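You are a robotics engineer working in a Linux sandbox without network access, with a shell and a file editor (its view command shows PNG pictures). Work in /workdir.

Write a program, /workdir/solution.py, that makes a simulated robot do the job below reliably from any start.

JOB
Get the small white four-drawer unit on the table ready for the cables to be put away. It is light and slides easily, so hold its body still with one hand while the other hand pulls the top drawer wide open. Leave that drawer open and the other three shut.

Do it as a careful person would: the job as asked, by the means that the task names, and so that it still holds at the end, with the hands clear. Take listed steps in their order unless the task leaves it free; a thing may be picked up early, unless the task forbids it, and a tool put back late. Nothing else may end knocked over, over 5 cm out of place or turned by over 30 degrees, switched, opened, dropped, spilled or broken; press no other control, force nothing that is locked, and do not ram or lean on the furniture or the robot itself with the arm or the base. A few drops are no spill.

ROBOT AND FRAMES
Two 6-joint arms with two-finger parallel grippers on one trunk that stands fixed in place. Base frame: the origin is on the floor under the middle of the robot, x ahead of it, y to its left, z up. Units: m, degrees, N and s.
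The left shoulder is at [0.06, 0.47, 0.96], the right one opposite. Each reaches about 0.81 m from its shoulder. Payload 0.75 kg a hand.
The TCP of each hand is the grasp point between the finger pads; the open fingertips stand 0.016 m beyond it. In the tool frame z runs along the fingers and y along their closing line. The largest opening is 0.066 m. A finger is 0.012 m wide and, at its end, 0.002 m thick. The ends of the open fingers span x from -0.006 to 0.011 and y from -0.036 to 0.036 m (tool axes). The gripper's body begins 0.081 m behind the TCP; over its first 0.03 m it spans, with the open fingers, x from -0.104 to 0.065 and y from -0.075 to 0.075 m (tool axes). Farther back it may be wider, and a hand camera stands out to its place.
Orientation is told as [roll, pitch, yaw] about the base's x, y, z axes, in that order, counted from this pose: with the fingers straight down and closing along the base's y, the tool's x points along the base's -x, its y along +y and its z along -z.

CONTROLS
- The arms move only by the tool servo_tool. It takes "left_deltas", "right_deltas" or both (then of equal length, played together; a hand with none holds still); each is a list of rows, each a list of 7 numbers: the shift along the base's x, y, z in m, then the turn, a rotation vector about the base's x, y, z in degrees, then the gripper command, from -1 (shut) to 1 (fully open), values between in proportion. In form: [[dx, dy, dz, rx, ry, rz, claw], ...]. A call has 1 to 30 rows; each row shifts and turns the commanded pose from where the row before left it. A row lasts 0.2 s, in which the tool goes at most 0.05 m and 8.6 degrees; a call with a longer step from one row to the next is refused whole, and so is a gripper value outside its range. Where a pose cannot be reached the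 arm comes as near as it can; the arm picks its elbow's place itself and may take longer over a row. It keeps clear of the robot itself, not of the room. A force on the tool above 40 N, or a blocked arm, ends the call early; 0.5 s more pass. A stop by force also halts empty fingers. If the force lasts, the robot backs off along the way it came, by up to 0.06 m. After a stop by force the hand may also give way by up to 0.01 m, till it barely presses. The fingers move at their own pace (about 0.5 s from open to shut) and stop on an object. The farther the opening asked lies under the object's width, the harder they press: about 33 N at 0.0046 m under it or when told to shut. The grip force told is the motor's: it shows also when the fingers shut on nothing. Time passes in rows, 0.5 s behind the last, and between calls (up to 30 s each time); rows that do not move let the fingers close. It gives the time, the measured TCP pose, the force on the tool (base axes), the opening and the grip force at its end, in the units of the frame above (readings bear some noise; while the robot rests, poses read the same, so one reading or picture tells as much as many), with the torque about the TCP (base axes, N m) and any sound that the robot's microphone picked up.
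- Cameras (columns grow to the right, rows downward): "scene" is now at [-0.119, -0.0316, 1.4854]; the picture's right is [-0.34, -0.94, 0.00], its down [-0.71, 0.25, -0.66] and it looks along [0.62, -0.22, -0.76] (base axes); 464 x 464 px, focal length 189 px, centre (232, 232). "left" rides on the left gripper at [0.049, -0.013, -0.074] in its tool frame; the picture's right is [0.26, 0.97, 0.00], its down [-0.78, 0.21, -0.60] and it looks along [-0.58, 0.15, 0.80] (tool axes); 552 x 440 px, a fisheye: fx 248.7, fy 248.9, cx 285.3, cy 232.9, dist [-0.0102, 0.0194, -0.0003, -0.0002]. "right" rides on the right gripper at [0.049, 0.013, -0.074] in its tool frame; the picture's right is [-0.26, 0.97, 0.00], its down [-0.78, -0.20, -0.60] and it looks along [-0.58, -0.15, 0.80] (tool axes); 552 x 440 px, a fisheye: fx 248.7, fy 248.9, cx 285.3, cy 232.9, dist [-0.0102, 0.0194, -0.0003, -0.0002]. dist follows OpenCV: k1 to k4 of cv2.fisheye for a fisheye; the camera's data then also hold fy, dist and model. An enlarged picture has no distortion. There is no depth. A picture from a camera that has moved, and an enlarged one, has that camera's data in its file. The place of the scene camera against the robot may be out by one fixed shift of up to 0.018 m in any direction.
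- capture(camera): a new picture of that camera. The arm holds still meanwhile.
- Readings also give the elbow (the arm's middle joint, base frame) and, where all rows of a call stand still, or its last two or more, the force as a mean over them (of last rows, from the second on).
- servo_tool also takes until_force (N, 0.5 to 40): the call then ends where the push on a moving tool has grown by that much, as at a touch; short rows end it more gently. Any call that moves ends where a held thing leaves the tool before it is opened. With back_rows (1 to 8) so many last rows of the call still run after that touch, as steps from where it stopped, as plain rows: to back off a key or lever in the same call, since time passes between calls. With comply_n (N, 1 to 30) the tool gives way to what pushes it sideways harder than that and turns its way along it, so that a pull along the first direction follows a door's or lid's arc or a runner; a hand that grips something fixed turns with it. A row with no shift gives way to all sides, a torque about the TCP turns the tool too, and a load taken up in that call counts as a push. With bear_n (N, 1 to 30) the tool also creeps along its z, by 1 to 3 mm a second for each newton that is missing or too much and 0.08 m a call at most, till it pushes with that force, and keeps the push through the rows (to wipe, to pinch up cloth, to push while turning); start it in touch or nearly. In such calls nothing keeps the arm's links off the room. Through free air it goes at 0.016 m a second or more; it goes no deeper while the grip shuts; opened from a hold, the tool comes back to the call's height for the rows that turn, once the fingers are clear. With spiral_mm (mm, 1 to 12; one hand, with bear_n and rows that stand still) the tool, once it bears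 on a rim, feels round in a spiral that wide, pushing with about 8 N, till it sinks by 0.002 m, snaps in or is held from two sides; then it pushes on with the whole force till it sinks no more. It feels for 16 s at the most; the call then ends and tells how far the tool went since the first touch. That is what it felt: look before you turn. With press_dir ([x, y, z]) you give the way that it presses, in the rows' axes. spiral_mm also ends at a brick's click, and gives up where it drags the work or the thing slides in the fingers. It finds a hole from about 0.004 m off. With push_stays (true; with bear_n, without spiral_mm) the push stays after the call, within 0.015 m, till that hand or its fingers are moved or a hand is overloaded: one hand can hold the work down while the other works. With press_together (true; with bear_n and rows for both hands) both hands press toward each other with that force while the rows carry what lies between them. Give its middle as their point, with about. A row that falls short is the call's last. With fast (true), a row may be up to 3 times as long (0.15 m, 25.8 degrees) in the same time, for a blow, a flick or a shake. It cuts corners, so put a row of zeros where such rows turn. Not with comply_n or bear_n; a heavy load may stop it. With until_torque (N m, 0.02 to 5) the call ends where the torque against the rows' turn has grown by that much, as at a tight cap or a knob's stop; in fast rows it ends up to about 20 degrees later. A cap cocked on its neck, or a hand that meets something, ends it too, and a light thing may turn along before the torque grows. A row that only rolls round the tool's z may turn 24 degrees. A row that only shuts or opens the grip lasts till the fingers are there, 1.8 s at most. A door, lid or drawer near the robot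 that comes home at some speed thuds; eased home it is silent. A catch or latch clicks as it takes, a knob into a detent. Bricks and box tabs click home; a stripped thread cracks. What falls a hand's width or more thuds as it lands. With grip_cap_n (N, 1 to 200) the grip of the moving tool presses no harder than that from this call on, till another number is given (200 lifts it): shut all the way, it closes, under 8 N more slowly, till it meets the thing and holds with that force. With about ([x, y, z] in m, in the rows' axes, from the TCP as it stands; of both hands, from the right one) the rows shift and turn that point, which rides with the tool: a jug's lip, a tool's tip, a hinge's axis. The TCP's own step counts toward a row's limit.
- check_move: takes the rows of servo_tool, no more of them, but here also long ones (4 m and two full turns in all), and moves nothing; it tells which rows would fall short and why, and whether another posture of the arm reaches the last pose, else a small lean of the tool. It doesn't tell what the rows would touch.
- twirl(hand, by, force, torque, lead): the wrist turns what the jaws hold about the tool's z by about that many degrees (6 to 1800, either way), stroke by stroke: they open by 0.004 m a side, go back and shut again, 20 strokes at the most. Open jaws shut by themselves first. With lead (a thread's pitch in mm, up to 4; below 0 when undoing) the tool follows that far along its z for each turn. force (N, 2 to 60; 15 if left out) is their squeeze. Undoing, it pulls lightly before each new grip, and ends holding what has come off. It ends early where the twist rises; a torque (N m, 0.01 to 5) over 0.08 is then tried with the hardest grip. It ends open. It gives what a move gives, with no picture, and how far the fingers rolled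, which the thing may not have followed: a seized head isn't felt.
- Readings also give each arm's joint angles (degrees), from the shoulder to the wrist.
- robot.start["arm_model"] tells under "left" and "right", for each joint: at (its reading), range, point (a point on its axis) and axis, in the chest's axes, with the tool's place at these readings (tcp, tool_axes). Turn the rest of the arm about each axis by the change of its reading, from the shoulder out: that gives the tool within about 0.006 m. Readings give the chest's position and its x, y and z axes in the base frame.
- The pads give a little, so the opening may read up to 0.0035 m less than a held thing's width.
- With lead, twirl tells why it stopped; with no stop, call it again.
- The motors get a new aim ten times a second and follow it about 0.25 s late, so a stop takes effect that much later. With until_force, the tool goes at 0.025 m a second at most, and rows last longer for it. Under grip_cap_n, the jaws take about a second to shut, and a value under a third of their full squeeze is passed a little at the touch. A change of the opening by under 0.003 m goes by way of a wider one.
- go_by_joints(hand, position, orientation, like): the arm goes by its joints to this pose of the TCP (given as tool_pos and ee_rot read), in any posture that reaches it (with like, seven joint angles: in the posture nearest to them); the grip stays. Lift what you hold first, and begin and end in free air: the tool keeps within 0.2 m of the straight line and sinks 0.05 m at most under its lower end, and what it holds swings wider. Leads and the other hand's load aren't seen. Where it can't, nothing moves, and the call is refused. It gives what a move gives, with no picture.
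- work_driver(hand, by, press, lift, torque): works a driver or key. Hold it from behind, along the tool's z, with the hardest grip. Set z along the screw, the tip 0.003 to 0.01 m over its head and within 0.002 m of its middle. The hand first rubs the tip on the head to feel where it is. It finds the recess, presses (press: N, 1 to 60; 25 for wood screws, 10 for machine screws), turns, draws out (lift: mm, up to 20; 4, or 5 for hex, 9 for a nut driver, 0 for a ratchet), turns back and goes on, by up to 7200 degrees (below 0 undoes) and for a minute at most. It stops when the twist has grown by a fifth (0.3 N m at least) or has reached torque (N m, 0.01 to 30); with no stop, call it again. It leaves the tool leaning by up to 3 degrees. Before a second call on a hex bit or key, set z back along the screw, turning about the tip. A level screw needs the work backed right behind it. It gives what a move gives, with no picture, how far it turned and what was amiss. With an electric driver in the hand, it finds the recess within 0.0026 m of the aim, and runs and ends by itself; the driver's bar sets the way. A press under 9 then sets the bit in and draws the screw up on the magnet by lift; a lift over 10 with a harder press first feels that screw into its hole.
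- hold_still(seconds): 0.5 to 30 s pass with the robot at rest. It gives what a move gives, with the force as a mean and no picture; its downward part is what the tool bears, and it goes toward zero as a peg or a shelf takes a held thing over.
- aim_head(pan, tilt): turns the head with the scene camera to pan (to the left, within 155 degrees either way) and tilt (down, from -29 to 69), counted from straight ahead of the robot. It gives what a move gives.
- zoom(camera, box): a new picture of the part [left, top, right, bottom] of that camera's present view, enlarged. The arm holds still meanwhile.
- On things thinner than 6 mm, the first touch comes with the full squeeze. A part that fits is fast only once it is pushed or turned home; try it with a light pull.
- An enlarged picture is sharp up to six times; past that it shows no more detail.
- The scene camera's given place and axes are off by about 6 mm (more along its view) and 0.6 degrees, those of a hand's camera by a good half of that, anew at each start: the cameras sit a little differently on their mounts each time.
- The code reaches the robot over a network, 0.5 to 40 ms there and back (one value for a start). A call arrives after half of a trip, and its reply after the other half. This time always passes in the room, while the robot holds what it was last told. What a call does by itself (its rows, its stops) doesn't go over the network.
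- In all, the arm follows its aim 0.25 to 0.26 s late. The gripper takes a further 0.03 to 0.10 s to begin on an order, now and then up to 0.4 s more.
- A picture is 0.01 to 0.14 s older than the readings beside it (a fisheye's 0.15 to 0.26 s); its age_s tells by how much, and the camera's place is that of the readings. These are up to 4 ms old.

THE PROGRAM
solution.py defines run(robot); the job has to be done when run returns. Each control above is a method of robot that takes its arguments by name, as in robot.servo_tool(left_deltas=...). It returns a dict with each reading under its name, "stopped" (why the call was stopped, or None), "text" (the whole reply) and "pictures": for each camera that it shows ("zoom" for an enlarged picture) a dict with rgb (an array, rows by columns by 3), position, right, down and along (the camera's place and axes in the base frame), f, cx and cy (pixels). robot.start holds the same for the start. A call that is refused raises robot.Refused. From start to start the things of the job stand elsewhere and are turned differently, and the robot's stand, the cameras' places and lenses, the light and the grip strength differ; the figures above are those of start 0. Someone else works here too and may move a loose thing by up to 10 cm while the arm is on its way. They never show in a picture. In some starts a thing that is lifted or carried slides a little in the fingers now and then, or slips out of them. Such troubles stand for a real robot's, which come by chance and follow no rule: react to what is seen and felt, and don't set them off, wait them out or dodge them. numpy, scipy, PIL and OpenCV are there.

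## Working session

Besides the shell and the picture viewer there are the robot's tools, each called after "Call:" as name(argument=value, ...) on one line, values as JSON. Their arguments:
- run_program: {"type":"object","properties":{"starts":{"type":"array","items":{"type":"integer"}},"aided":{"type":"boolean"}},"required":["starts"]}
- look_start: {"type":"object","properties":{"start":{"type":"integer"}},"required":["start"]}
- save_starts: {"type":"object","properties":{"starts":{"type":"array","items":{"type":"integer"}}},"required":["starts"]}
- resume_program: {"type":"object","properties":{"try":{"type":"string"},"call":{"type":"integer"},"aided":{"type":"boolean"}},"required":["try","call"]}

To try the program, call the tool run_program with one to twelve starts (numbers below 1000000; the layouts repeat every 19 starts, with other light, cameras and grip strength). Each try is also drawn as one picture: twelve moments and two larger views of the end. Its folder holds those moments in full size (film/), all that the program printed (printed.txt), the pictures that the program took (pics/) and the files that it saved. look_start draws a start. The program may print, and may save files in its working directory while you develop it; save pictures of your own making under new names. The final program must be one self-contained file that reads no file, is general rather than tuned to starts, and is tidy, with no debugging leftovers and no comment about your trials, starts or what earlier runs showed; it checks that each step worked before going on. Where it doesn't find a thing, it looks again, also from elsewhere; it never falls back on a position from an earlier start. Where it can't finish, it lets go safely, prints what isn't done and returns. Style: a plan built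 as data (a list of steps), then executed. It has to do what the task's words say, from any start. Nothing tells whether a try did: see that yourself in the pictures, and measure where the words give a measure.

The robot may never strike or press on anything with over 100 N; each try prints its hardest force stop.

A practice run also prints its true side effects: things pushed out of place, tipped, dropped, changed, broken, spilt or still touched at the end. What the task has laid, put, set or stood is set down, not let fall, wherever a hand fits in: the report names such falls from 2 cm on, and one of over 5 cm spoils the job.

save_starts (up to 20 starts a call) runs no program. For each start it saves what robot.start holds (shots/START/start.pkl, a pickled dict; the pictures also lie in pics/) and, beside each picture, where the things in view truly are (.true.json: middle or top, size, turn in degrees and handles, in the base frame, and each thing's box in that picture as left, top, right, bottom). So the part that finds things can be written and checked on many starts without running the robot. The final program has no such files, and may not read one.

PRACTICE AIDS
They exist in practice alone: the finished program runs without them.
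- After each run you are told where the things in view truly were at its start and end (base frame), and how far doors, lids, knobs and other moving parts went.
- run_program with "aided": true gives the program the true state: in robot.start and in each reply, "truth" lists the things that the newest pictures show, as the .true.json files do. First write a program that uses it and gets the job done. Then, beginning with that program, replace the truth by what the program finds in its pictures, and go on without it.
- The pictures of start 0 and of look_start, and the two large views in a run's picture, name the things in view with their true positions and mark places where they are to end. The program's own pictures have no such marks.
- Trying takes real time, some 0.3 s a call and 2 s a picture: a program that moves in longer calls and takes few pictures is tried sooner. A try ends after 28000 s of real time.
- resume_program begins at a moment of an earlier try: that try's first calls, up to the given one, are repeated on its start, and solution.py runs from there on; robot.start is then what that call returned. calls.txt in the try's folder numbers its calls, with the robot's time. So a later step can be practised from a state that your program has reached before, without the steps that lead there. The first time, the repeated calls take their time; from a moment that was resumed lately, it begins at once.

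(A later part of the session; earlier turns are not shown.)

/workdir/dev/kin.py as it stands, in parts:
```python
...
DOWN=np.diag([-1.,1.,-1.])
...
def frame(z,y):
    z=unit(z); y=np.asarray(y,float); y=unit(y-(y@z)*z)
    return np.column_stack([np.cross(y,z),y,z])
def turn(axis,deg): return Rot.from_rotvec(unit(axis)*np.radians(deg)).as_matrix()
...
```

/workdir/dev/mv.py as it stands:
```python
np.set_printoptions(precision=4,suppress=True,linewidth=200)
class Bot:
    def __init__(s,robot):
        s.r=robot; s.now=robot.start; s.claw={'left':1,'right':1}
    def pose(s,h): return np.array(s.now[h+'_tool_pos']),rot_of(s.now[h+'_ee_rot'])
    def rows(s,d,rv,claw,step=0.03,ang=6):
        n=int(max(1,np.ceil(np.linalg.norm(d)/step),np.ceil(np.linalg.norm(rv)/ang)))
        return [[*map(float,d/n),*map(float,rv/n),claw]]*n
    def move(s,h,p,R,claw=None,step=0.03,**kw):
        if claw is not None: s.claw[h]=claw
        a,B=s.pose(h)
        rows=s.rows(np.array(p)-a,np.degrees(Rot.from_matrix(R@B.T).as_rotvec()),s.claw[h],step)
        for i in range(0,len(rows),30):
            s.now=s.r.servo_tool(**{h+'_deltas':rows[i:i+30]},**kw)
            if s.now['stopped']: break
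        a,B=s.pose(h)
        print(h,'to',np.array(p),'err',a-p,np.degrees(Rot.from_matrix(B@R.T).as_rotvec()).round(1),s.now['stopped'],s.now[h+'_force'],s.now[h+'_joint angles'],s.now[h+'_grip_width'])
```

Call:
run_program(starts=[12,13,14,15,16,17,18,19,27], aided=true)

```text
start 12: the program ran to its end; ended at 4 s after 5 calls; force stops 0; side effects: none; picture: runs/006_start12/film.png
truly, at the start (base frame, m): mini drawer unit middle [0.335, 0.005, 0.864], turned 166.0 degrees; top mini drawer middle [0.34, 0.023, 0.927], slid to 0.0 (shut 0.0, open 0.15); second mini drawer middle [0.34, 0.023, 0.874], slid to 0.0 (shut 0.0, open 0.15); third mini drawer middle [0.34, 0.023, 0.822], slid to 0.0 (shut 0.0, open 0.15); bottom mini drawer middle [0.34, 0.023, 0.769], slid to 0.0 (shut 0.0, open 0.15); beige cable usb-a plug middle [0.504, 0.388, 0.754], turned 132.0 degrees; beige cable middle [0.594, 0.316, 0.753]; beige cable usb-c plug middle [0.577, 0.403, 0.753], turned -104.0 degrees; thick white cable usb-a plug middle [0.619, 0.319, 0.754], turned -88.0 degrees; thick white cable usb-c plug middle [0.597, 0.43, 0.753], turned -42.0 degrees; thick white cable middle [0.654, 0.334, 0.754]; grey cable middle [0.489, 0.529, 0.753]; ivory cable middle [0.552, 0.497, 0.752]; ivory cable usb-a plug middle [0.639, 0.398, 0.754], turned -106.0 degrees
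truly, at the end (base frame, m): mini drawer unit middle [0.335, 0.005, 0.864], turned 166.0 degrees; top mini drawer middle [0.34, 0.023, 0.927], slid to 0.0 (shut 0.0, open 0.15); grey cable middle [0.489, 0.529, 0.753]; beige cable usb-a plug middle [0.504, 0.388, 0.754], turned 132.0 degrees
truly, parts that move: top mini drawer slides from 0 (shut) to 150 (open) mm: 0 at the start, 0 to 0 on the way, 0 at the end; second mini drawer slides from 0 (shut) to 150 (open) mm: 0 at the start, 0 to 0 on the way, 0 at the end; third mini drawer slides from 0 (shut) to 150 (open) mm: 0 at the start, 0 to 0 on the way, 0 at the end; bottom mini drawer slides from 0 (shut) to 150 (open) mm: 0 at the start, 0 to 0 on the way, 0 at the end
None [0.3037, 0.4481, 1.1377] [0.3039, -0.4486, 1.1404]

start 13: the program ran to its end; ended at 4 s after 5 calls; force stops 0; side effects: none; picture: runs/006_start13/film.png
truly, at the start (base frame, m): mini drawer unit middle [0.414, -0.065, 0.864], turned -31.0 degrees; top mini drawer middle [0.404, -0.081, 0.927], slid to 0.0 (shut 0.0, open 0.15); grey cable middle [0.539, 0.429, 0.753]; thin white cable middle [0.56, 0.557, 0.752]; thin white cable usb-c plug middle [0.527, 0.608, 0.753], turned 4.0 degrees; grey cable usb-a plug middle [0.566, 0.571, 0.754], turned -88.0 degrees; ivory cable middle [0.602, 0.398, 0.752]; second mini drawer middle [0.404, -0.081, 0.874], slid to 0.0 (shut 0.0, open 0.15); ivory cable usb-c plug middle [0.631, 0.549, 0.753], turned 27.0 degrees; third mini drawer middle [0.404, -0.081, 0.822], slid to 0.0 (shut 0.0, open 0.15); grey cable usb-c plug middle [0.677, 0.479, 0.753], turned 131.0 degrees; beige cable usb-c plug middle [0.627, 0.303, 0.753], turned -104.0 degrees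; thick white cable usb-c plug middle [0.647, 0.33, 0.753], turned -42.0 degrees; thin white cable usb-a plug middle [0.711, 0.575, 0.754], turned 177.0 degrees; ivory cable usb-a plug middle [0.689, 0.298, 0.754], turned -106.0 degrees; bottom mini drawer middle [0.404, -0.081, 0.769], slid to 0.0 (shut 0.0, open 0.15)
truly, at the end (base frame, m): mini drawer unit middle [0.414, -0.065, 0.864], turned -31.0 degrees; top mini drawer middle [0.404, -0.081, 0.927], slid to 0.0 (shut 0.0, open 0.15)
truly, parts that move: top mini drawer slides from 0 (shut) to 150 (open) mm: 0 at the start, 0 to 0 on the way, 0 at the end; second mini drawer slides from 0 (shut) to 150 (open) mm: 0 at the start, 0 to 0 on the way, 0 at the end; third mini drawer slides from 0 (shut) to 150 (open) mm: 0 at the start, 0 to 0 on the way, 0 at the end; bottom mini drawer slides from 0 (shut) to 150 (open) mm: 0 at the start, 0 to 0 on the way, 0 at the end
None [0.3034, 0.4504, 1.1361] [0.303, -0.4477, 1.1393]

start 14: the program ran to its end; ended at 4 s after 5 calls; force stops 0; side effects: none; picture: runs/006_start14/film.png
truly, at the start (base frame, m): mini drawer unit middle [0.541, 0.004, 0.864], turned 176.0 degrees; top mini drawer middle [0.543, 0.023, 0.927], slid to 0.0 (shut 0.0, open 0.15); second mini drawer middle [0.543, 0.023, 0.874], slid to 0.0 (shut 0.0, open 0.15); third mini drawer middle [0.543, 0.023, 0.822], slid to 0.0 (shut 0.0, open 0.15); beige cable usb-a plug middle [0.504, 0.338, 0.754], turned 132.0 degrees
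truly, at the end (base frame, m): mini drawer unit middle [0.541, 0.004, 0.864], turned 176.0 degrees; top mini drawer middle [0.543, 0.023, 0.927], slid to 0.0 (shut 0.0, open 0.15); grey cable middle [0.489, 0.479, 0.753]; beige cable usb-a plug middle [0.504, 0.338, 0.754], turned 132.0 degrees
truly, parts that move: top mini drawer slides from 0 (shut) to 150 (open) mm: 0 at the start, 0 to 0 on the way, 0 at the end; second mini drawer slides from 0 (shut) to 150 (open) mm: 0 at the start, 0 to 0 on the way, 0 at the end; third mini drawer slides from 0 (shut) to 150 (open) mm: 0 at the start, 0 to 0 on the way, 0 at the end
None [0.3038, 0.4491, 1.1414] [0.3051, -0.4518, 1.1356]

start 15: the program ran to its end; ended at 4 s after 5 calls; force stops 0; side effects: none; picture: runs/006_start15/film.png
truly, at the start (base frame, m): mini drawer unit middle [0.569, -0.001, 0.864], turned -113.0 degrees; top mini drawer middle [0.552, 0.006, 0.927], slid to 0.0 (shut 0.0, open 0.15); beige cable usb-a plug middle [0.503, 0.288, 0.754], turned 132.0 degrees; second mini drawer middle [0.552, 0.006, 0.874], slid to 0.0 (shut 0.0, open 0.15); beige cable usb-c plug middle [0.577, 0.303, 0.753], turned -104.0 degrees; grey cable middle [0.489, 0.429, 0.753]; third mini drawer middle [0.552, 0.006, 0.822], slid to 0.0 (shut 0.0, open 0.15); beige cable middle [0.594, 0.216, 0.753]; ivory cable middle [0.552, 0.398, 0.752]; thick white cable usb-c plug middle [0.597, 0.33, 0.753], turned -42.0 degrees; thick white cable usb-a plug middle [0.619, 0.219, 0.754], turned -88.0 degrees; bottom mini drawer middle [0.552, 0.006, 0.769], slid to 0.0 (shut 0.0, open 0.15); ivory cable usb-a plug middle [0.639, 0.298, 0.754], turned -106.0 degrees; thick white cable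 middle [0.654, 0.234, 0.754]; thin white cable middle [0.51, 0.557, 0.752]
truly, at the end (base frame, m): mini drawer unit middle [0.569, -0.001, 0.864], turned -113.0 degrees; top mini drawer middle [0.552, 0.006, 0.927], slid to 0.0 (shut 0.0, open 0.15); grey cable middle [0.489, 0.429, 0.753]
truly, parts that move: top mini drawer slides from 0 (shut) to 150 (open) mm: 0 at the start, 0 to 0 on the way, 0 at the end; second mini drawer slides from 0 (shut) to 150 (open) mm: 0 at the start, 0 to 0 on the way, 0 at the end; third mini drawer slides from 0 (shut) to 150 (open) mm: 0 at the start, 0 to 0 on the way, 0 at the end; bottom mini drawer slides from 0 (shut) to 150 (open) mm: 0 at the start, 0 to 0 on the way, 0 at the end
None [0.3034, 0.4481, 1.1383] [0.3029, -0.4458, 1.1387]

start 16: the program ran to its end; ended at 4 s after 5 calls; force stops 0; side effects: none; picture: runs/006_start16/film.png
truly, at the start (base frame, m): mini drawer unit middle [0.404, 0.057, 0.864], turned -91.0 degrees; top mini drawer middle [0.385, 0.057, 0.927], slid to 0.0 (shut 0.0, open 0.15); second mini drawer middle [0.385, 0.057, 0.874], slid to 0.0 (shut 0.0, open 0.15); third mini drawer middle [0.385, 0.057, 0.822], slid to 0.0 (shut 0.0, open 0.15); bottom mini drawer middle [0.385, 0.057, 0.769], slid to 0.0 (shut 0.0, open 0.15); beige cable usb-a plug middle [0.504, 0.338, 0.754], turned 132.0 degrees; beige cable middle [0.594, 0.266, 0.753]; beige cable usb-c plug middle [0.577, 0.353, 0.753], turned -104.0 degrees; thick white cable usb-a plug middle [0.619, 0.269, 0.754], turned -88.0 degrees; thick white cable usb-c plug middle [0.597, 0.38, 0.753], turned -42.0 degrees; grey cable middle [0.489, 0.479, 0.753]; ivory cable middle [0.552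, 0.447, 0.752]; thick white cable middle [0.654, 0.284, 0.754]; ivory cable usb-a plug middle [0.639, 0.348, 0.754], turned -106.0 degrees
truly, at the end (base frame, m): mini drawer unit middle [0.404, 0.057, 0.864], turned -91.0 degrees; top mini drawer middle [0.385, 0.057, 0.927], slid to 0.0 (shut 0.0, open 0.15); grey cable middle [0.489, 0.479, 0.753]; beige cable usb-a plug middle [0.504, 0.338, 0.754], turned 132.0 degrees
truly, parts that move: top mini drawer slides from 0 (shut) to 150 (open) mm: 0 at the start, 0 to 0 on the way, 0 at the end; second mini drawer slides from 0 (shut) to 150 (open) mm: 0 at the start, 0 to 0 on the way, 0 at the end; third mini drawer slides from 0 (shut) to 150 (open) mm: 0 at the start, 0 to 0 on the way, 0 at the end; bottom mini drawer slides from 0 (shut) to 150 (open) mm: 0 at the start, 0 to 0 on the way, 0 at the end
None [0.3049, 0.4482, 1.1407] [0.3026, -0.4483, 1.1403]

start 17: the program ran to its end; ended at 4 s after 5 calls; force stops 0; side effects: none; picture: runs/006_start17/film.png
truly, at the start (base frame, m): mini drawer unit middle [0.406, -0.16, 0.864], turned -165.0 degrees; top mini drawer middle [0.402, -0.142, 0.927], slid to 0.0 (shut 0.0, open 0.15); second mini drawer middle [0.402, -0.142, 0.874], slid to 0.0 (shut 0.0, open 0.15); third mini drawer middle [0.402, -0.142, 0.822], slid to 0.0 (shut 0.0, open 0.15); bottom mini drawer middle [0.402, -0.142, 0.769], slid to 0.0 (shut 0.0, open 0.15); beige cable usb-a plug middle [0.553, 0.288, 0.754], turned 132.0 degrees; black phone middle [0.694, -0.23, 0.754], turned 82.0 degrees; blue phone middle [0.703, -0.32, 0.754], turned 94.0 degrees; beige cable middle [0.644, 0.216, 0.753]
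truly, at the end (base frame, m): mini drawer unit middle [0.406, -0.16, 0.864], turned -165.0 degrees; top mini drawer middle [0.402, -0.142, 0.927], slid to 0.0 (shut 0.0, open 0.15); second mini drawer middle [0.402, -0.142, 0.874], slid to 0.0 (shut 0.0, open 0.15)
truly, parts that move: top mini drawer slides from 0 (shut) to 150 (open) mm: 0 at the start, 0 to 0 on the way, 0 at the end; second mini drawer slides from 0 (shut) to 150 (open) mm: 0 at the start, 0 to 0 on the way, 0 at the end; third mini drawer slides from 0 (shut) to 150 (open) mm: 0 at the start, 0 to 0 on the way, 0 at the end; bottom mini drawer slides from 0 (shut) to 150 (open) mm: 0 at the start, 0 to 0 on the way, 0 at the end
None [0.3038, 0.4495, 1.1394] [0.3039, -0.4489, 1.1391]

start 18: the program ran to its end; ended at 4 s after 5 calls; force stops 0; side effects: none; picture: runs/006_start18/film.png
truly, at the start (base frame, m): mini drawer unit middle [0.529, 0.028, 0.864], turned -93.0 degrees; top mini drawer middle [0.51, 0.029, 0.927], slid to 0.0 (shut 0.0, open 0.15); second mini drawer middle [0.51, 0.029, 0.874], slid to 0.0 (shut 0.0, open 0.15); beige cable usb-a plug middle [0.503, 0.338, 0.754], turned 132.0 degrees; third mini drawer middle [0.51, 0.029, 0.822], slid to 0.0 (shut 0.0, open 0.15); beige cable middle [0.594, 0.266, 0.753]; beige cable usb-c plug middle [0.577, 0.353, 0.753], turned -104.0 degrees; thick white cable usb-a plug middle [0.619, 0.269, 0.754], turned -88.0 degrees; bottom mini drawer middle [0.51, 0.029, 0.769], slid to 0.0 (shut 0.0, open 0.15); thick white cable usb-c plug middle [0.597, 0.38, 0.753], turned -42.0 degrees; grey cable middle [0.489, 0.479, 0.753]; ivory cable middle [0.552, 0.448, 0.752]; thick white cable middle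 [0.654, 0.284, 0.754]; ivory cable usb-a plug middle [0.639, 0.348, 0.754], turned -106.0 degrees
truly, at the end (base frame, m): mini drawer unit middle [0.529, 0.028, 0.864], turned -93.0 degrees; top mini drawer middle [0.51, 0.029, 0.927], slid to 0.0 (shut 0.0, open 0.15); grey cable middle [0.489, 0.479, 0.753]
truly, parts that move: top mini drawer slides from 0 (shut) to 150 (open) mm: 0 at the start, 0 to 0 on the way, 0 at the end; second mini drawer slides from 0 (shut) to 150 (open) mm: 0 at the start, 0 to 0 on the way, 0 at the end; third mini drawer slides from 0 (shut) to 150 (open) mm: 0 at the start, 0 to 0 on the way, 0 at the end; bottom mini drawer slides from 0 (shut) to 150 (open) mm: 0 at the start, 0 to 0 on the way, 0 at the end
None [0.3037, 0.4493, 1.1408] [0.305, -0.4481, 1.1386]

start 19: the program ran to its end; ended at 4 s after 5 calls; force stops 0; side effects: none; picture: runs/006_start19/film.png
truly, at the start (base frame, m): mini drawer unit middle [0.348, -0.06, 0.864], turned 15.0 degrees; top mini drawer middle [0.352, -0.078, 0.927], slid to 0.0 (shut 0.0, open 0.15); grey cable middle [0.489, 0.479, 0.753]; ivory cable middle [0.552, 0.447, 0.752]; beige cable usb-a plug middle [0.504, 0.338, 0.754], turned 132.0 degrees; thin white cable middle [0.51, 0.607, 0.752]; grey cable usb-a plug middle [0.516, 0.621, 0.754], turned -89.0 degrees; thin white cable usb-c plug middle [0.477, 0.658, 0.753], turned 4.0 degrees; beige cable usb-c plug middle [0.577, 0.353, 0.753], turned -104.0 degrees; thick white cable usb-c plug middle [0.597, 0.38, 0.753], turned -42.0 degrees; ivory cable usb-c plug middle [0.581, 0.599, 0.753], turned 27.0 degrees; grey cable usb-c plug middle [0.627, 0.529, 0.753], turned 131.0 degrees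; power bank middle [0.637, -0.377, 0.757], turned 88.0 degrees; second mini drawer middle [0.352, -0.078, 0.874], slid to 0.0 (shut 0.0, open 0.15); ivory cable usb-a plug middle [0.639, 0.348, 0.754], turned -106.0 degrees; beige cable middle [0.594, 0.266, 0.753]
truly, at the end (base frame, m): mini drawer unit middle [0.348, -0.06, 0.864], turned 15.0 degrees; top mini drawer middle [0.352, -0.078, 0.927], slid to 0.0 (shut 0.0, open 0.15); grey cable middle [0.489, 0.479, 0.753]; beige cable usb-a plug middle [0.504, 0.338, 0.754], turned 132.0 degrees
truly, parts that move: top mini drawer slides from 0 (shut) to 150 (open) mm: 0 at the start, 0 to 0 on the way, 0 at the end; second mini drawer slides from 0 (shut) to 150 (open) mm: 0 at the start, 0 to 0 on the way, 0 at the end
None [0.3057, 0.4497, 1.1399] [0.305, -0.4494, 1.1419]

start 27: the program ran to its end; ended at 4 s after 5 calls; force stops 0; side effects: none; picture: runs/006_start27/film.png
truly, at the start (base frame, m): mini drawer unit middle [0.435, 0.033, 0.864], turned 172.0 degrees; top mini drawer middle [0.438, 0.052, 0.927], slid to 0.0 (shut 0.0, open 0.15); second mini drawer middle [0.438, 0.052, 0.874], slid to 0.0 (shut 0.0, open 0.15); third mini drawer middle [0.438, 0.052, 0.822], slid to 0.0 (shut 0.0, open 0.15); bottom mini drawer middle [0.438, 0.052, 0.769], slid to 0.0 (shut 0.0, open 0.15)
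truly, at the end (base frame, m): mini drawer unit middle [0.435, 0.033, 0.864], turned 172.0 degrees; top mini drawer middle [0.438, 0.052, 0.927], slid to 0.0 (shut 0.0, open 0.15)
truly, parts that move: top mini drawer slides from 0 (shut) to 150 (open) mm: 0 at the start, 0 to 0 on the way, 0 at the end; second mini drawer slides from 0 (shut) to 150 (open) mm: 0 at the start, 0 to 0 on the way, 0 at the end; third mini drawer slides from 0 (shut) to 150 (open) mm: 0 at the start, 0 to 0 on the way, 0 at the end; bottom mini drawer slides from 0 (shut) to 150 (open) mm: 0 at the start, 0 to 0 on the way, 0 at the end
None [0.3019, 0.4508, 1.1366] [0.3035, -0.45, 1.1419]
```

```bash
cd /workdir; ls runs/005_start1 runs/005_start1/pics; cat > dev/data.py <<'E'
import pickle,glob,re,numpy as np
def load():
    D={}
    for f in sorted(glob.glob('/workdir/runs/00[56]_start*/**/data.pkl',recursive=True)):
        s=int(re.search(r'start(\d+)',f).group(1)); d=pickle.load(open(f,'rb'))
        u=[t for t in d['truth'] if t['name']=='mini drawer unit'][0]
        d['xy']=np.array(u['centre'][:2]); d['dir']=(u['yaw']-90+180)%360-180
        D[s]=d
    return dict(sorted(D.items()))
E
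python3 - <<'E'
import sys; sys.path.insert(0,'dev')
from data import *
import cv2
D=load(); ims=[]
for s in [1,4,5,6,7,9,10,14,15,16,17,27]:
    im=np.clip(D[s]['near']['rgb'][:,:,::-1]*1.3,0,255).astype(np.uint8); cv2.putText(im,f"{s} {D[s]['dir']}",(5,20),0,0.7,(0,255,255),2); ims.append(im)
cv2.imwrite('dev/m.png',np.vstack([np.hstack(ims[i*4:i*4+4]) for i in range(3)]))
E
```

```text
runs/005_start1:
calls.txt
data.pkl
film
film.png
pics
printed.txt
solution.py

runs/005_start1/pics:
000_left.json
000_left.png
000_right.json
000_right.png
000_scene.json
000_scene.png
003_scene.json
003_scene.png
004_zoom.json
004_zoom.png
005_zoom.json
005_zoom.png
```

View /workdir/dev/m.png

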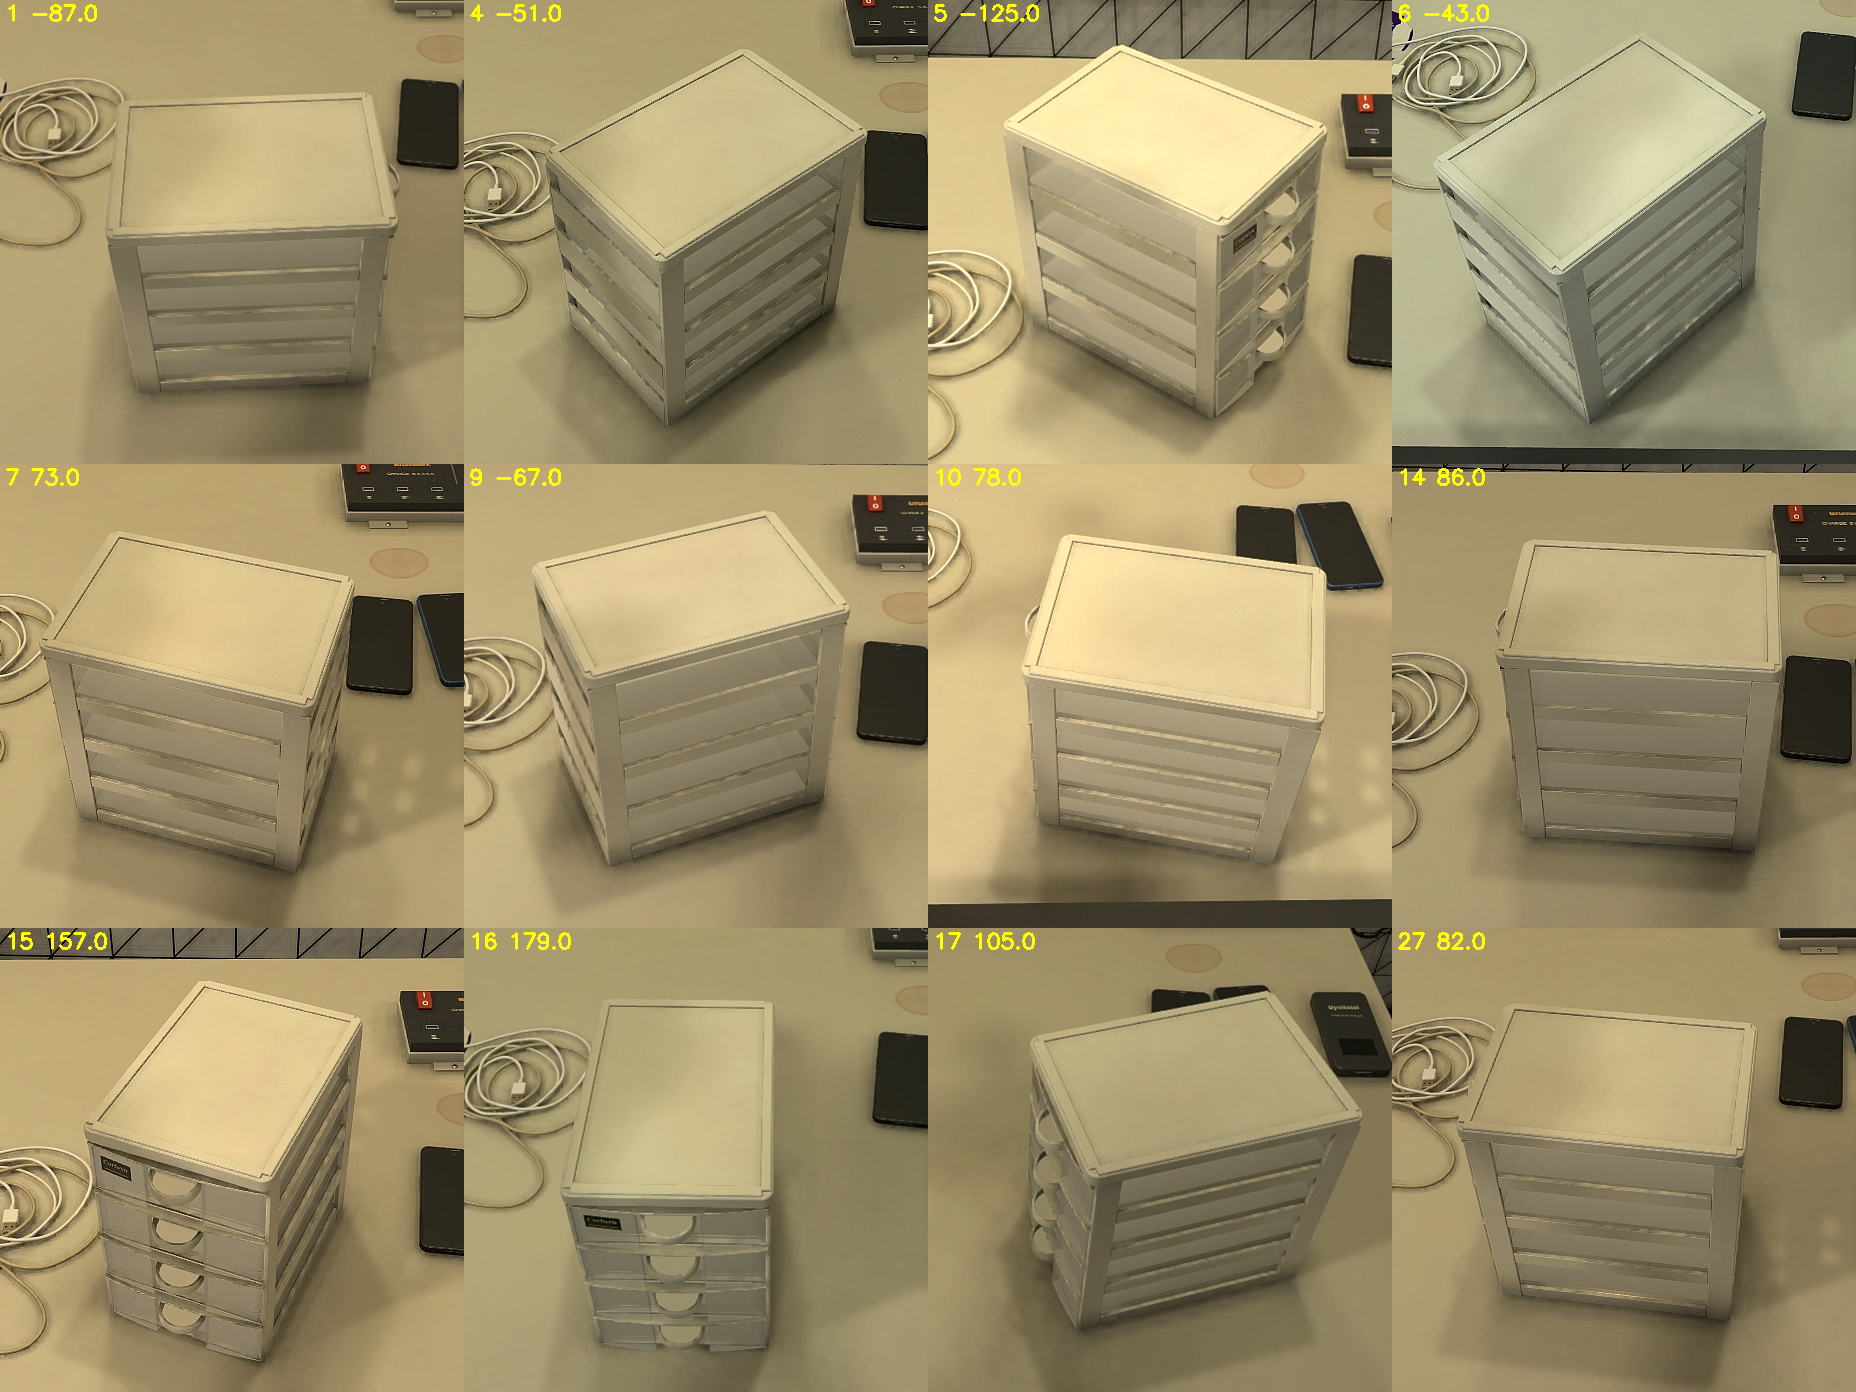

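```bash
cd /workdir; cat > dev/vis.py <<'E'
import numpy as np,cv2
from scipy.spatial.transform import Rotation as Rot
def pix(pic,P):
    """camera coords -> pixels"""
    if pic.get('model')=='fisheye':
        r=np.hypot(P[...,0],P[...,1])+1e-9; th=np.arctan2(r,P[...,2]); k=pic['dist']
        d=th*(1+k[0]*th**2+k[1]*th**4+k[2]*th**6+k[3]*th**8)/r
        return np.stack([pic['cx']+pic['f']*d*P[...,0],pic['cy']+pic['fy']*d*P[...,1]],-1)
    return np.stack([pic['cx']+pic['f']*P[...,0]/P[...,2],pic['cy']+pic.get('fy',pic['f'])*P[...,1]/P[...,2]],-1)
def axes(pic): return np.array([pic['right'],pic['down'],pic['along']])
def project(pic,X): return pix(pic,(np.asarray(X)-pic['position'])@axes(pic).T)
def Rz(d):
    c,s=np.cos(np.radians(d)),np.sin(np.radians(d)); return np.array([[c,-s,0],[s,c,0],[0,0,1.]])
def rect(pic,R,t,o,a,b,na,nb,res):
    A,B=np.meshgrid(np.arange(na)*res,np.arange(nb)*res)
    X=np.array(o)+A[...,None]*np.array(a)+B[...,None]*np.array(b)
    uv=project(pic,X@R.T+t).astype(np.float32)-0.5
    return cv2.remap(pic['rgb'][:,:,::-1],uv[...,0],uv[...,1],cv2.INTER_CUBIC)
def loadpic(f):
    import json
    p=json.load(open(f+'.json')); p={k:(np.array(v) if isinstance(v,list) else v) for k,v in p.items()}
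    p['rgb']=cv2.imread(f+'.png')[:,:,::-1].copy(); return p
E
python3 - <<'E'
import sys; sys.path.insert(0,'dev')
from data import *
from vis import *
D=load(); ims=[]
def grid(im,o,res,sa,sb):
    im=np.clip((im.astype(float)-40)*1.6,0,255).astype(np.uint8)
    return im
for s in [1,14,16,18,9,15]:
    d=D[s]; R=Rz(d['dir']); t=np.r_[d['xy'],0.75]
    im=rect(d['near'],R,t,[-0.14,0.11,0.229],[1,0,0],[0,-1,0],560,440,0.0005)
    im=grid(im,0,0,0,0)
    for x,y in [(56,64),(504,64),(56,376),(504,376)]: cv2.drawMarker(im,(x,y),(0,0,255),0,10,1)
    ims.append(im)
cv2.imwrite('dev/m.png',np.vstack([np.hstack(ims[i*3:i*3+3]) for i in range(2)]))
E
```

```text
(no output)
```

View /workdir/dev/m.png

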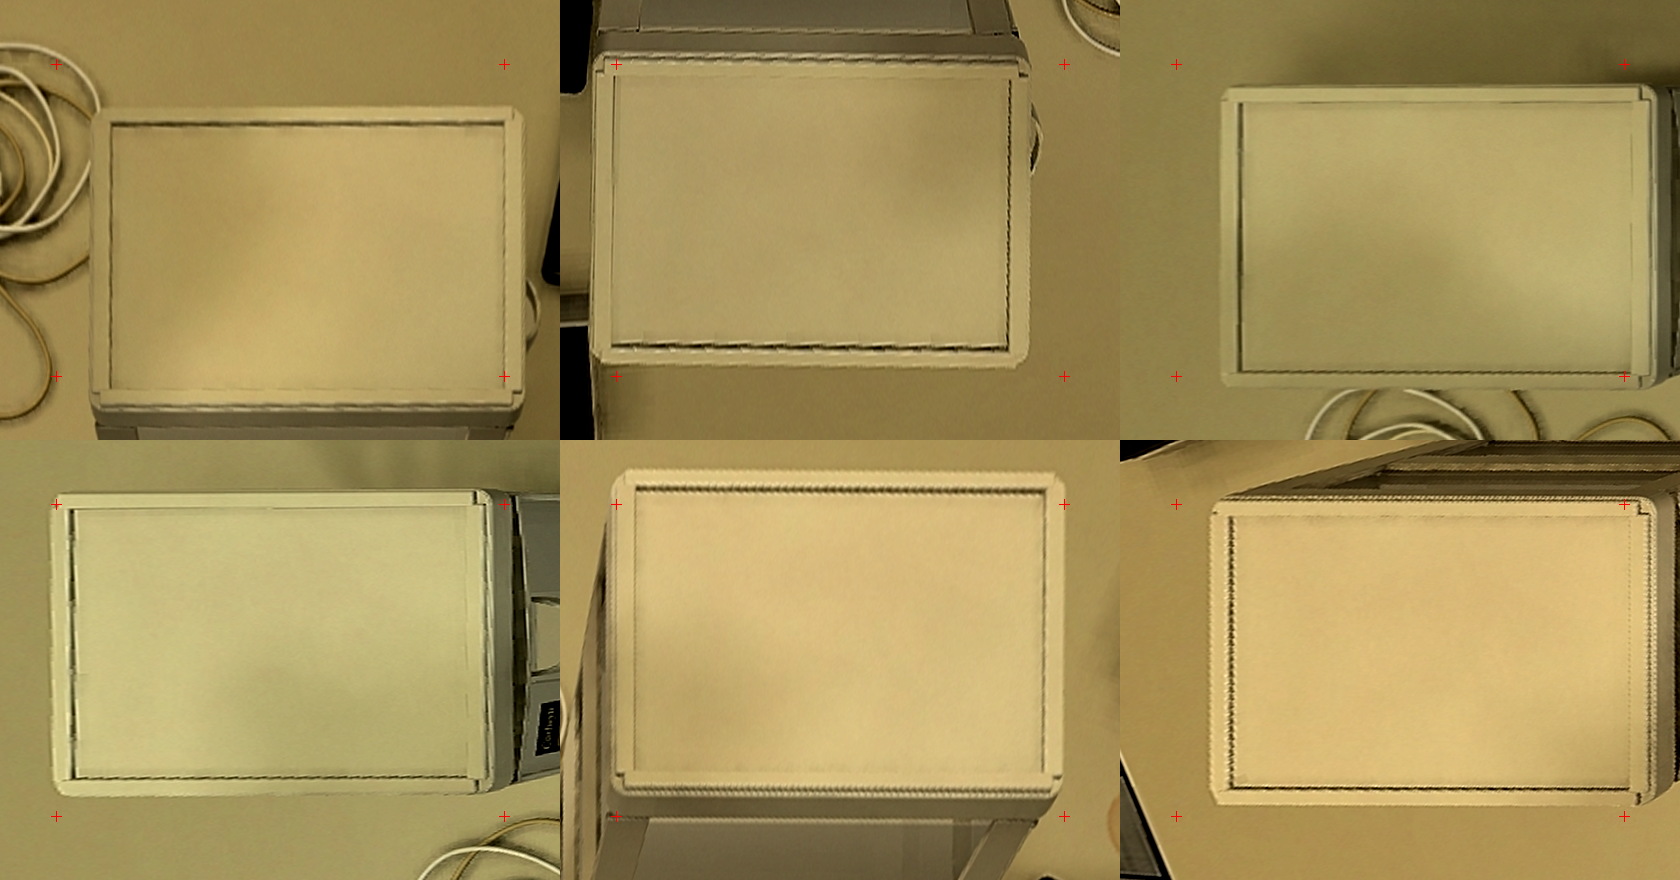

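```bash
cd /workdir; cat > dev/reg.py <<'E'
import sys; sys.path.insert(0,'dev')
from data import *
from vis import *
from scipy import ndimage as ni, optimize as op
D=load()
def seg(a,b,n=30): return np.linspace(a,b,n)
P={}
for s,d in D.items():
    if s in (0,8): continue
    pic=d['near']; g=np.log(pic['rgb'].astype(float).mean(2)+5)
    dark=np.clip(ni.gaussian_filter(g,2.5)-ni.gaussian_filter(g,0.9),-0.03,0.03)
    a,b,z=0.0985,0.0675,0.228
    L=[]
    cam=Rz(d['dir']).T@(pic['position']-np.r_[d['xy'],0.75])
    for p,q,n in [([a,-b,z],[a,b,z],[-1,0,0]),([-a,-b,z],[-a,b,z],[1,0,0]),([-a,b,z],[a,b,z],[0,-1,0]),([-a,-b,z],[a,-b,z],[0,1,0])]:
        w=1 if (cam-p)@n>-0.05 else 0.3
        L.append((seg(p,q),w))
    X=np.vstack([l for l,w in L]); W=np.concatenate([[w]*30 for l,w in L])
    def sc(v):
        uv=project(pic,X@Rz(d['dir']+v[3]*300).T+np.r_[d['xy'],0.75]+v[:3])-0.5
        return -(W*ni.map_coordinates(dark,uv.T[::-1],order=1)).mean()
    al=(np.r_[d['xy'],0.97]-pic['position']); al/=np.linalg.norm(al)
    c=[np.r_[np.array([x,y,0])+k*al,r/300] for x in np.arange(-.03,.031,.002) for y in np.arange(-.03,.031,.002) for k in (-.015,0,.015) for r in (-.6,.6)]
    v=min(c,key=sc)
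    v=op.minimize(sc,v,method='Nelder-Mead',options=dict(initial_simplex=v+np.vstack([np.zeros(4),np.eye(4)*0.002]),xatol=1e-5)).x
    print(s,(v*1000).round(1),round(sc(v),4))
    P[s]=(Rz(d['dir']+v[3]*300),np.r_[d['xy'],0.75]+v[:3])
pickle.dump(P,open('dev/P.pkl','wb'))
E
python3 dev/reg.py
cat > dev/faces.py <<'E'
import sys; sys.path.insert(0,'dev')
from data import *
from vis import *
D=load(); P=pickle.load(open('dev/P.pkl','rb'))
def ruler(im,a0,b0,sa,sb,res):
    im=im.astype(float); im=np.clip((im-np.percentile(im,1))/(np.percentile(im,99.5)-np.percentile(im,1))*255,0,255).astype(np.uint8).copy()
    for v in range(-300,300,10):
        x=int(round((v/1000-a0)*sa/res)); y=int(round((v/1000-b0)*sb/res))
        if 0<=x<im.shape[1]:
            cv2.line(im,(x,0),(x,8),(0,0,255)); 
            if v%20==0: cv2.putText(im,str(v),(x-12,22),0,0.38,(0,0,255))
        if 0<=y<im.shape[0]:
            cv2.line(im,(0,y),(8,y),(0,0,255)); cv2.putText(im,str(v),(10,y+4),0,0.38,(0,0,255))
    return im
if __name__=='__main__':
    res=0.0003
    A=[rect(D[s]['near'],*P[s],[-0.13,-0.076,0.245],[1,0,0],[0,0,-1],900,870,res) for s in [1,9,19,4,6,13]]
    B=[rect(D[s]['near'],*P[s],[-0.13,0.076,0.245],[1,0,0],[0,0,-1],900,870,res) for s in [7,10,12,14,27]]
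    cv2.imwrite('dev/m.png',np.hstack([ruler(np.mean(x,0),-0.13,0.245,1,-1,res) for x in (A,B)]))
E
python3 dev/faces.py
```

```text
1 [ -6.2 -13.8  -0.9   0.2] -0.0192
2 [ 0.8 -4.7 -6.2 -1.5] -0.0179
3 [-8.   1.9  1.3 -2.3] -0.0176
4 [ 5.3 -9.1 -4.8  3.2] -0.016
5 [-3.7 -4.7  6.7 -2. ] -0.0159
6 [-1.2  6.1 10.7 -3.4] -0.0185
7 [ 2.  27.2 -4.9 -0.7] -0.0161
9 [38.2 -8.  -9.5 -1.4] -0.0145
10 [-15.4  -4.2  10.6   2.2] -0.0236
11 [-3.1 -1.7  2.7 -0.3] -0.0179
12 [-25.5   1.3  13.8   1. ] -0.0191
13 [ 4.7 -2.  -5.3  0.7] -0.0167
14 [ -6.5 -14.6   2.4  -1.8] -0.0221
15 [-19.4   2.6   4.3  -0.3] -0.0176
16 [-14.    9.1  -2.   -0.2] -0.0221
17 [-3.5 -5.4  0.1  1.2] -0.0154
18 [20.8 -9.5 -1.2  1.7] -0.0212
19 [-14.5   6.8   9.1  -0.9] -0.0184
27 [-13.5   5.2  11.7   0.6] -0.0207
```

View /workdir/dev/m.png

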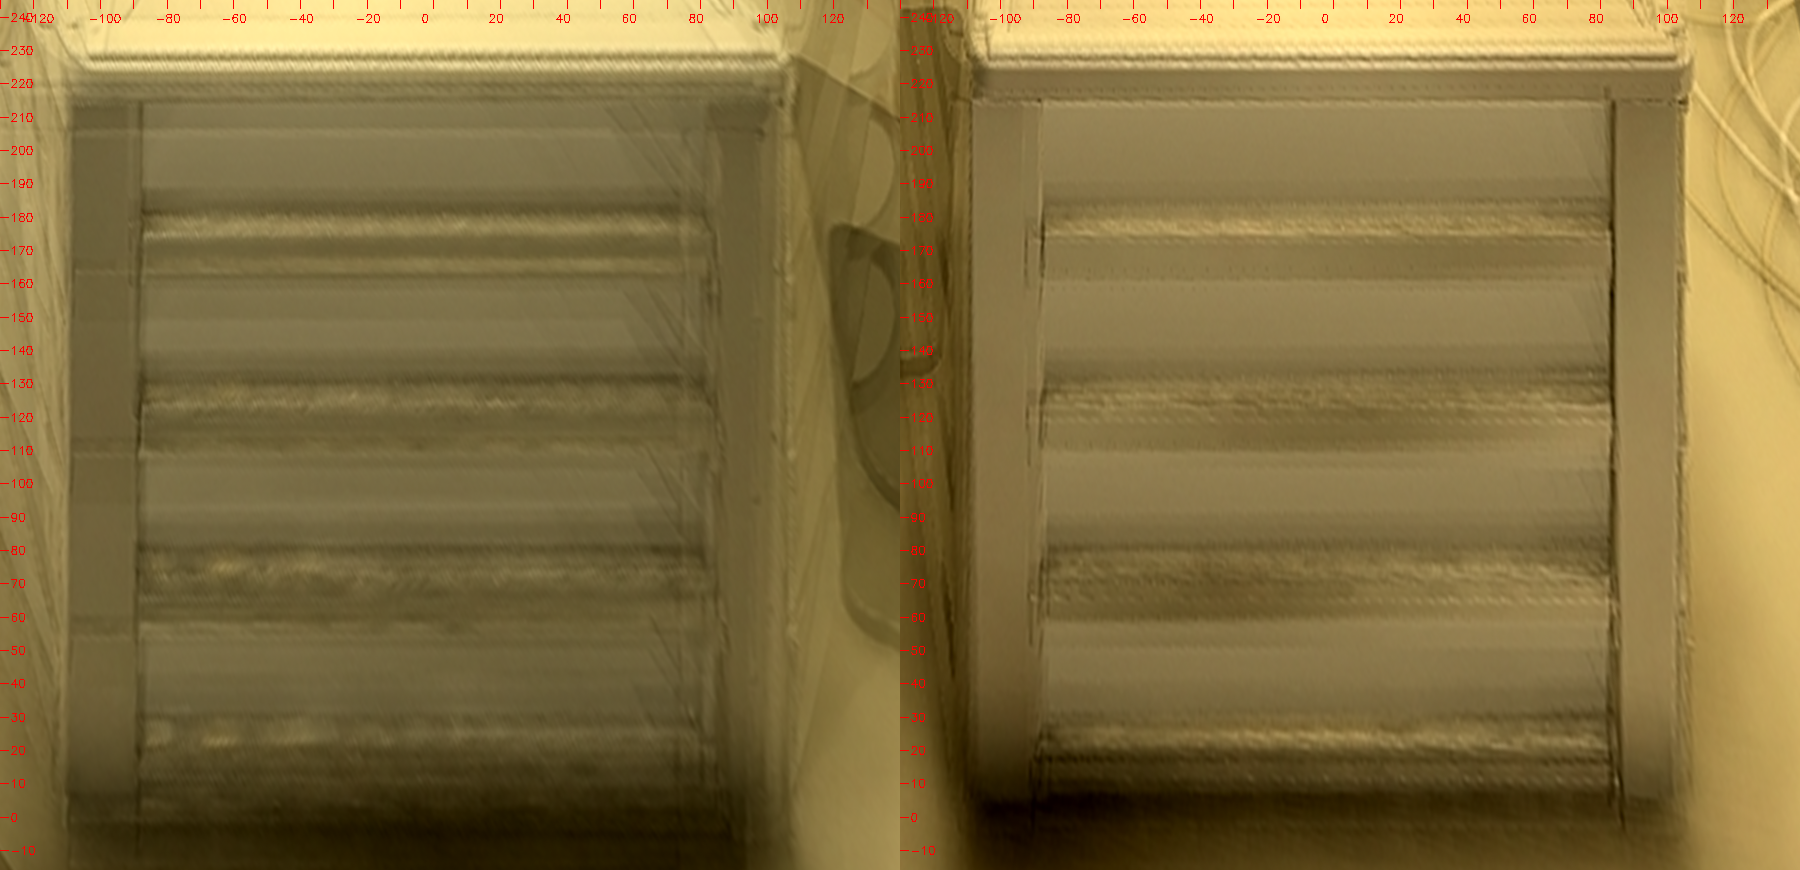

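```bash
cd /workdir; python3 - <<'E'
import sys; sys.path.insert(0,'dev')
from faces import *
res=0.0003
A=[rect(D[s]['near'],*P[s],[0.107,-0.1,0.245],[0,1,0],[0,0,-1],670,870,res) for s in [16,18,3,2,11,15]]
im=ruler(np.mean(A,0),-0.1,0.245,1,-1,res)
z=cv2.imread('runs/004_start1/pics/007_right.png')[0:300,50:380]
z=cv2.resize(np.clip(z*1.5,0,255).astype(np.uint8),None,fx=2.9,fy=2.9,interpolation=cv2.INTER_CUBIC)
cv2.imwrite('dev/m.png',np.hstack([im,z]))
E
```

```text
(no output)
```

View /workdir/dev/m.png

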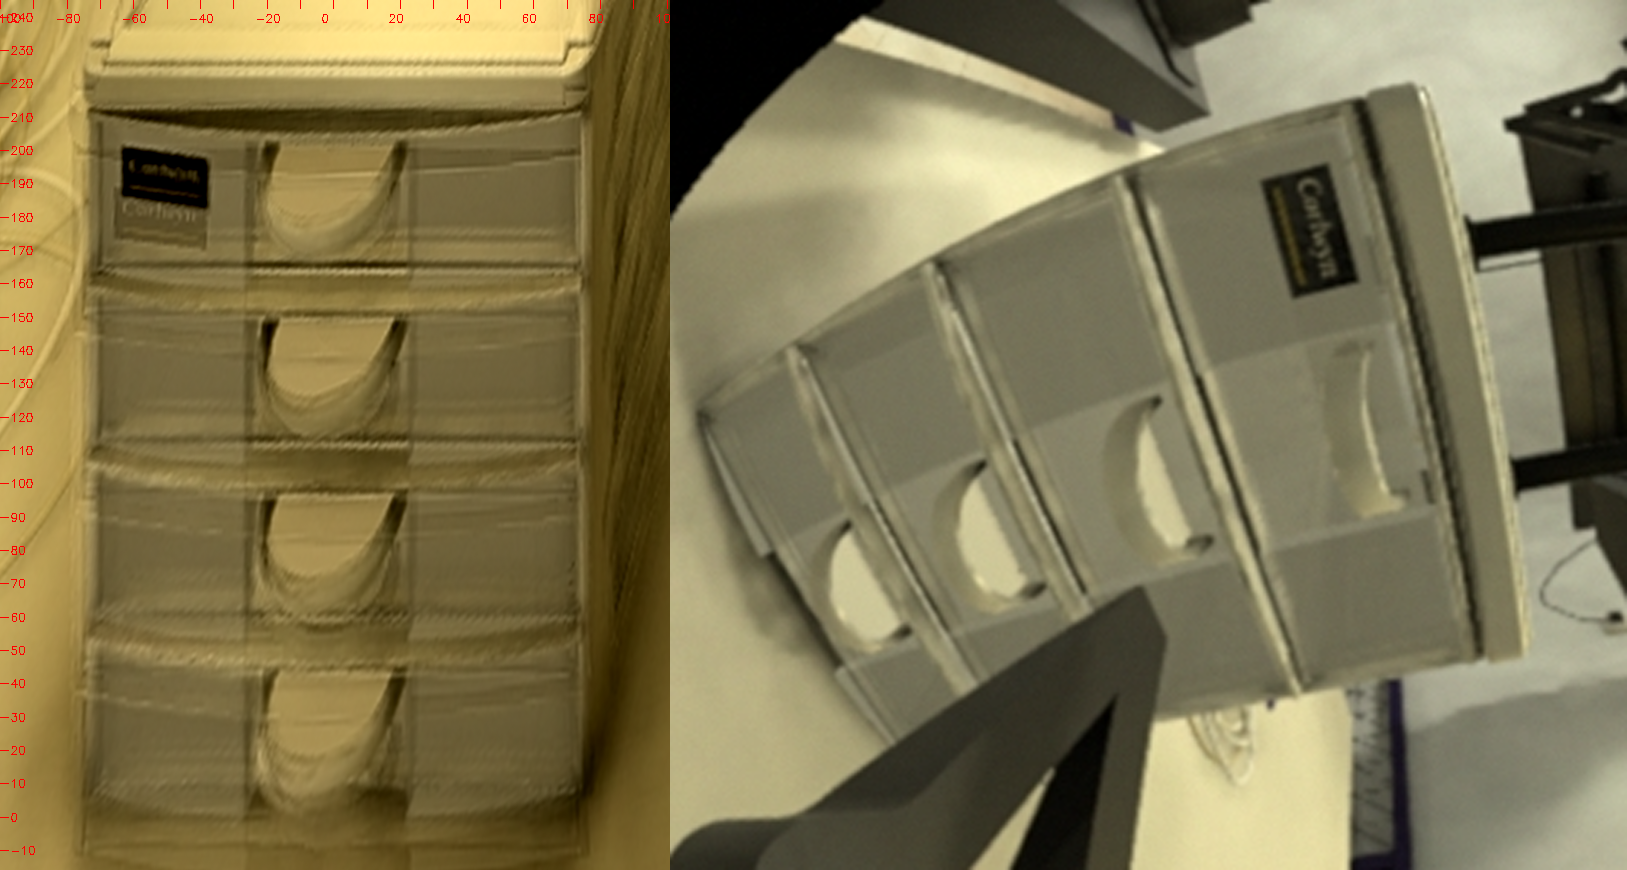

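```bash
cd /workdir; cat dev/kin.py dev/mv.py > solution.py; cat >> solution.py <<'E'
import pickle
def run(robot):
    b=Bot(robot)
    th={t['name']:t for t in robot.start['truth']}
    H=np.array(th['top mini drawer']['handles'][0]); y=np.radians(th['mini drawer unit']['yaw'])
    n=np.array([np.sin(y),-np.cos(y),0]); Z=np.array([0,0,1.]); t=np.cross(Z,n)
    h='right'
    log=[]
    cp,cR=b.pose(h)
    b.move('left',[0.3,0.3,1.1],DOWN)
    def go(p,R):
        nonlocal cp,cR
        rows=b.rows(np.array(p)-cp,np.degrees(Rot.from_matrix(R@cR.T).as_rotvec()),1,0.02)
        r=robot.servo_tool(right_deltas=rows); cp,cR=np.array(p),R
        log.append((cp,cR,{k:v for k,v in r.items() if k.startswith('right')},r['stopped']))
    go(H+0.03*n+0.09*Z,DOWN)
    robot.capture(camera=h)
    go(H+0.02*n+0.07*Z+[0.02,0,0],DOWN)
    robot.capture(camera=h); robot.zoom(camera=h,box=[140,0,420,230])
    go([0.35,-0.3,1.1],DOWN)
    R=frame(-n,-Z if (np.cross(-Z,-n)[0]<0) else Z)
    go(H+0.12*n,R)
    rng=np.random.default_rng(0)
    for k in range(40):
        go(H+0.15*n+rng.uniform(-1,1,3)*[0.08,0.07,0.04]+0.02*Z,turn(rng.normal(size=3),rng.uniform(0,15))@R)
    go(H+0.2*n,R)
    for k in range(10): go(H+(0.19-0.01*k)*n,R)
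    for k in range(10): go(H+(0.105+0.005*k)*n,R)
    for k in range(10): go(H+0.15*n+0.002*k*Z,R)
    for k in range(10): go(H+0.15*n+0.002*(8-k)*Z,R)
    for az,dz,dl in [(0,0,0),(0,0.03,0),(0,-0.03,0),(0,0,0.05),(-25,0,0),(-45,0,0),(20,0,0)]:
        R2=turn(Z,az)@R
        go(H-0.07*R2[:,2]+dz*Z+dl*t,R2)
        robot.capture(camera=h); robot.zoom(camera=h,box=[150,10,420,280])
    pickle.dump((robot.start,log),open('log.pkl','wb'))
E
```

```text
(no output)
```

Call:
run_program(starts=[20], aided=true)

```text
start 20: the program ran to its end; ended at 112 s after 110 calls; force stops 0; side effects: none; picture: runs/007_start20/film.png
truly, at the start (base frame, m): mini drawer unit middle [0.409, 0.028, 0.864], turned 3.0 degrees; top mini drawer middle [0.41, 0.009, 0.927], slid to 0.0 (shut 0.0, open 0.15); second mini drawer middle [0.41, 0.009, 0.874], slid to 0.0 (shut 0.0, open 0.15); third mini drawer middle [0.41, 0.009, 0.822], slid to 0.0 (shut 0.0, open 0.15); bottom mini drawer middle [0.41, 0.009, 0.769], slid to 0.0 (shut 0.0, open 0.15)
truly, at the end (base frame, m): mini drawer unit middle [0.409, 0.028, 0.864], turned 3.0 degrees; top mini drawer middle [0.41, 0.009, 0.927], slid to 0.0 (shut 0.0, open 0.15); second mini drawer middle [0.41, 0.009, 0.874], slid to 0.0 (shut 0.0, open 0.15); third mini drawer middle [0.41, 0.009, 0.822], slid to 0.0 (shut 0.0, open 0.15); bottom mini drawer middle [0.41, 0.009, 0.769], slid to 0.0 (shut 0.0, open 0.15); black phone middle [0.694, -0.18, 0.754], turned 82.0 degrees; blue phone middle [0.703, -0.27, 0.754], turned 94.0 degrees; power bank middle [0.687, -0.377, 0.757], turned 88.0 degrees
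truly, parts that move: top mini drawer slides from 0 (shut) to 150 (open) mm: 0 at the start, 0 to 0 on the way, 0 at the end; second mini drawer slides from 0 (shut) to 150 (open) mm: 0 at the start, 0 to 0 on the way, 0 at the end; third mini drawer slides from 0 (shut) to 150 (open) mm: 0 at the start, 0 to 0 on the way, 0 at the end; bottom mini drawer slides from 0 (shut) to 150 (open) mm: 0 at the start, 0 to 0 on the way, 0 at the end
left to [0.3 0.3 1.1] err [ 0.0035 -0.004   0.0032] [-0.3  0.4  0. ] None [11.4, -8.4, 6.1] [35.2, -10.8, 0.0, 93.7, 0.6, 97.3, 35.3] 0.0662
```

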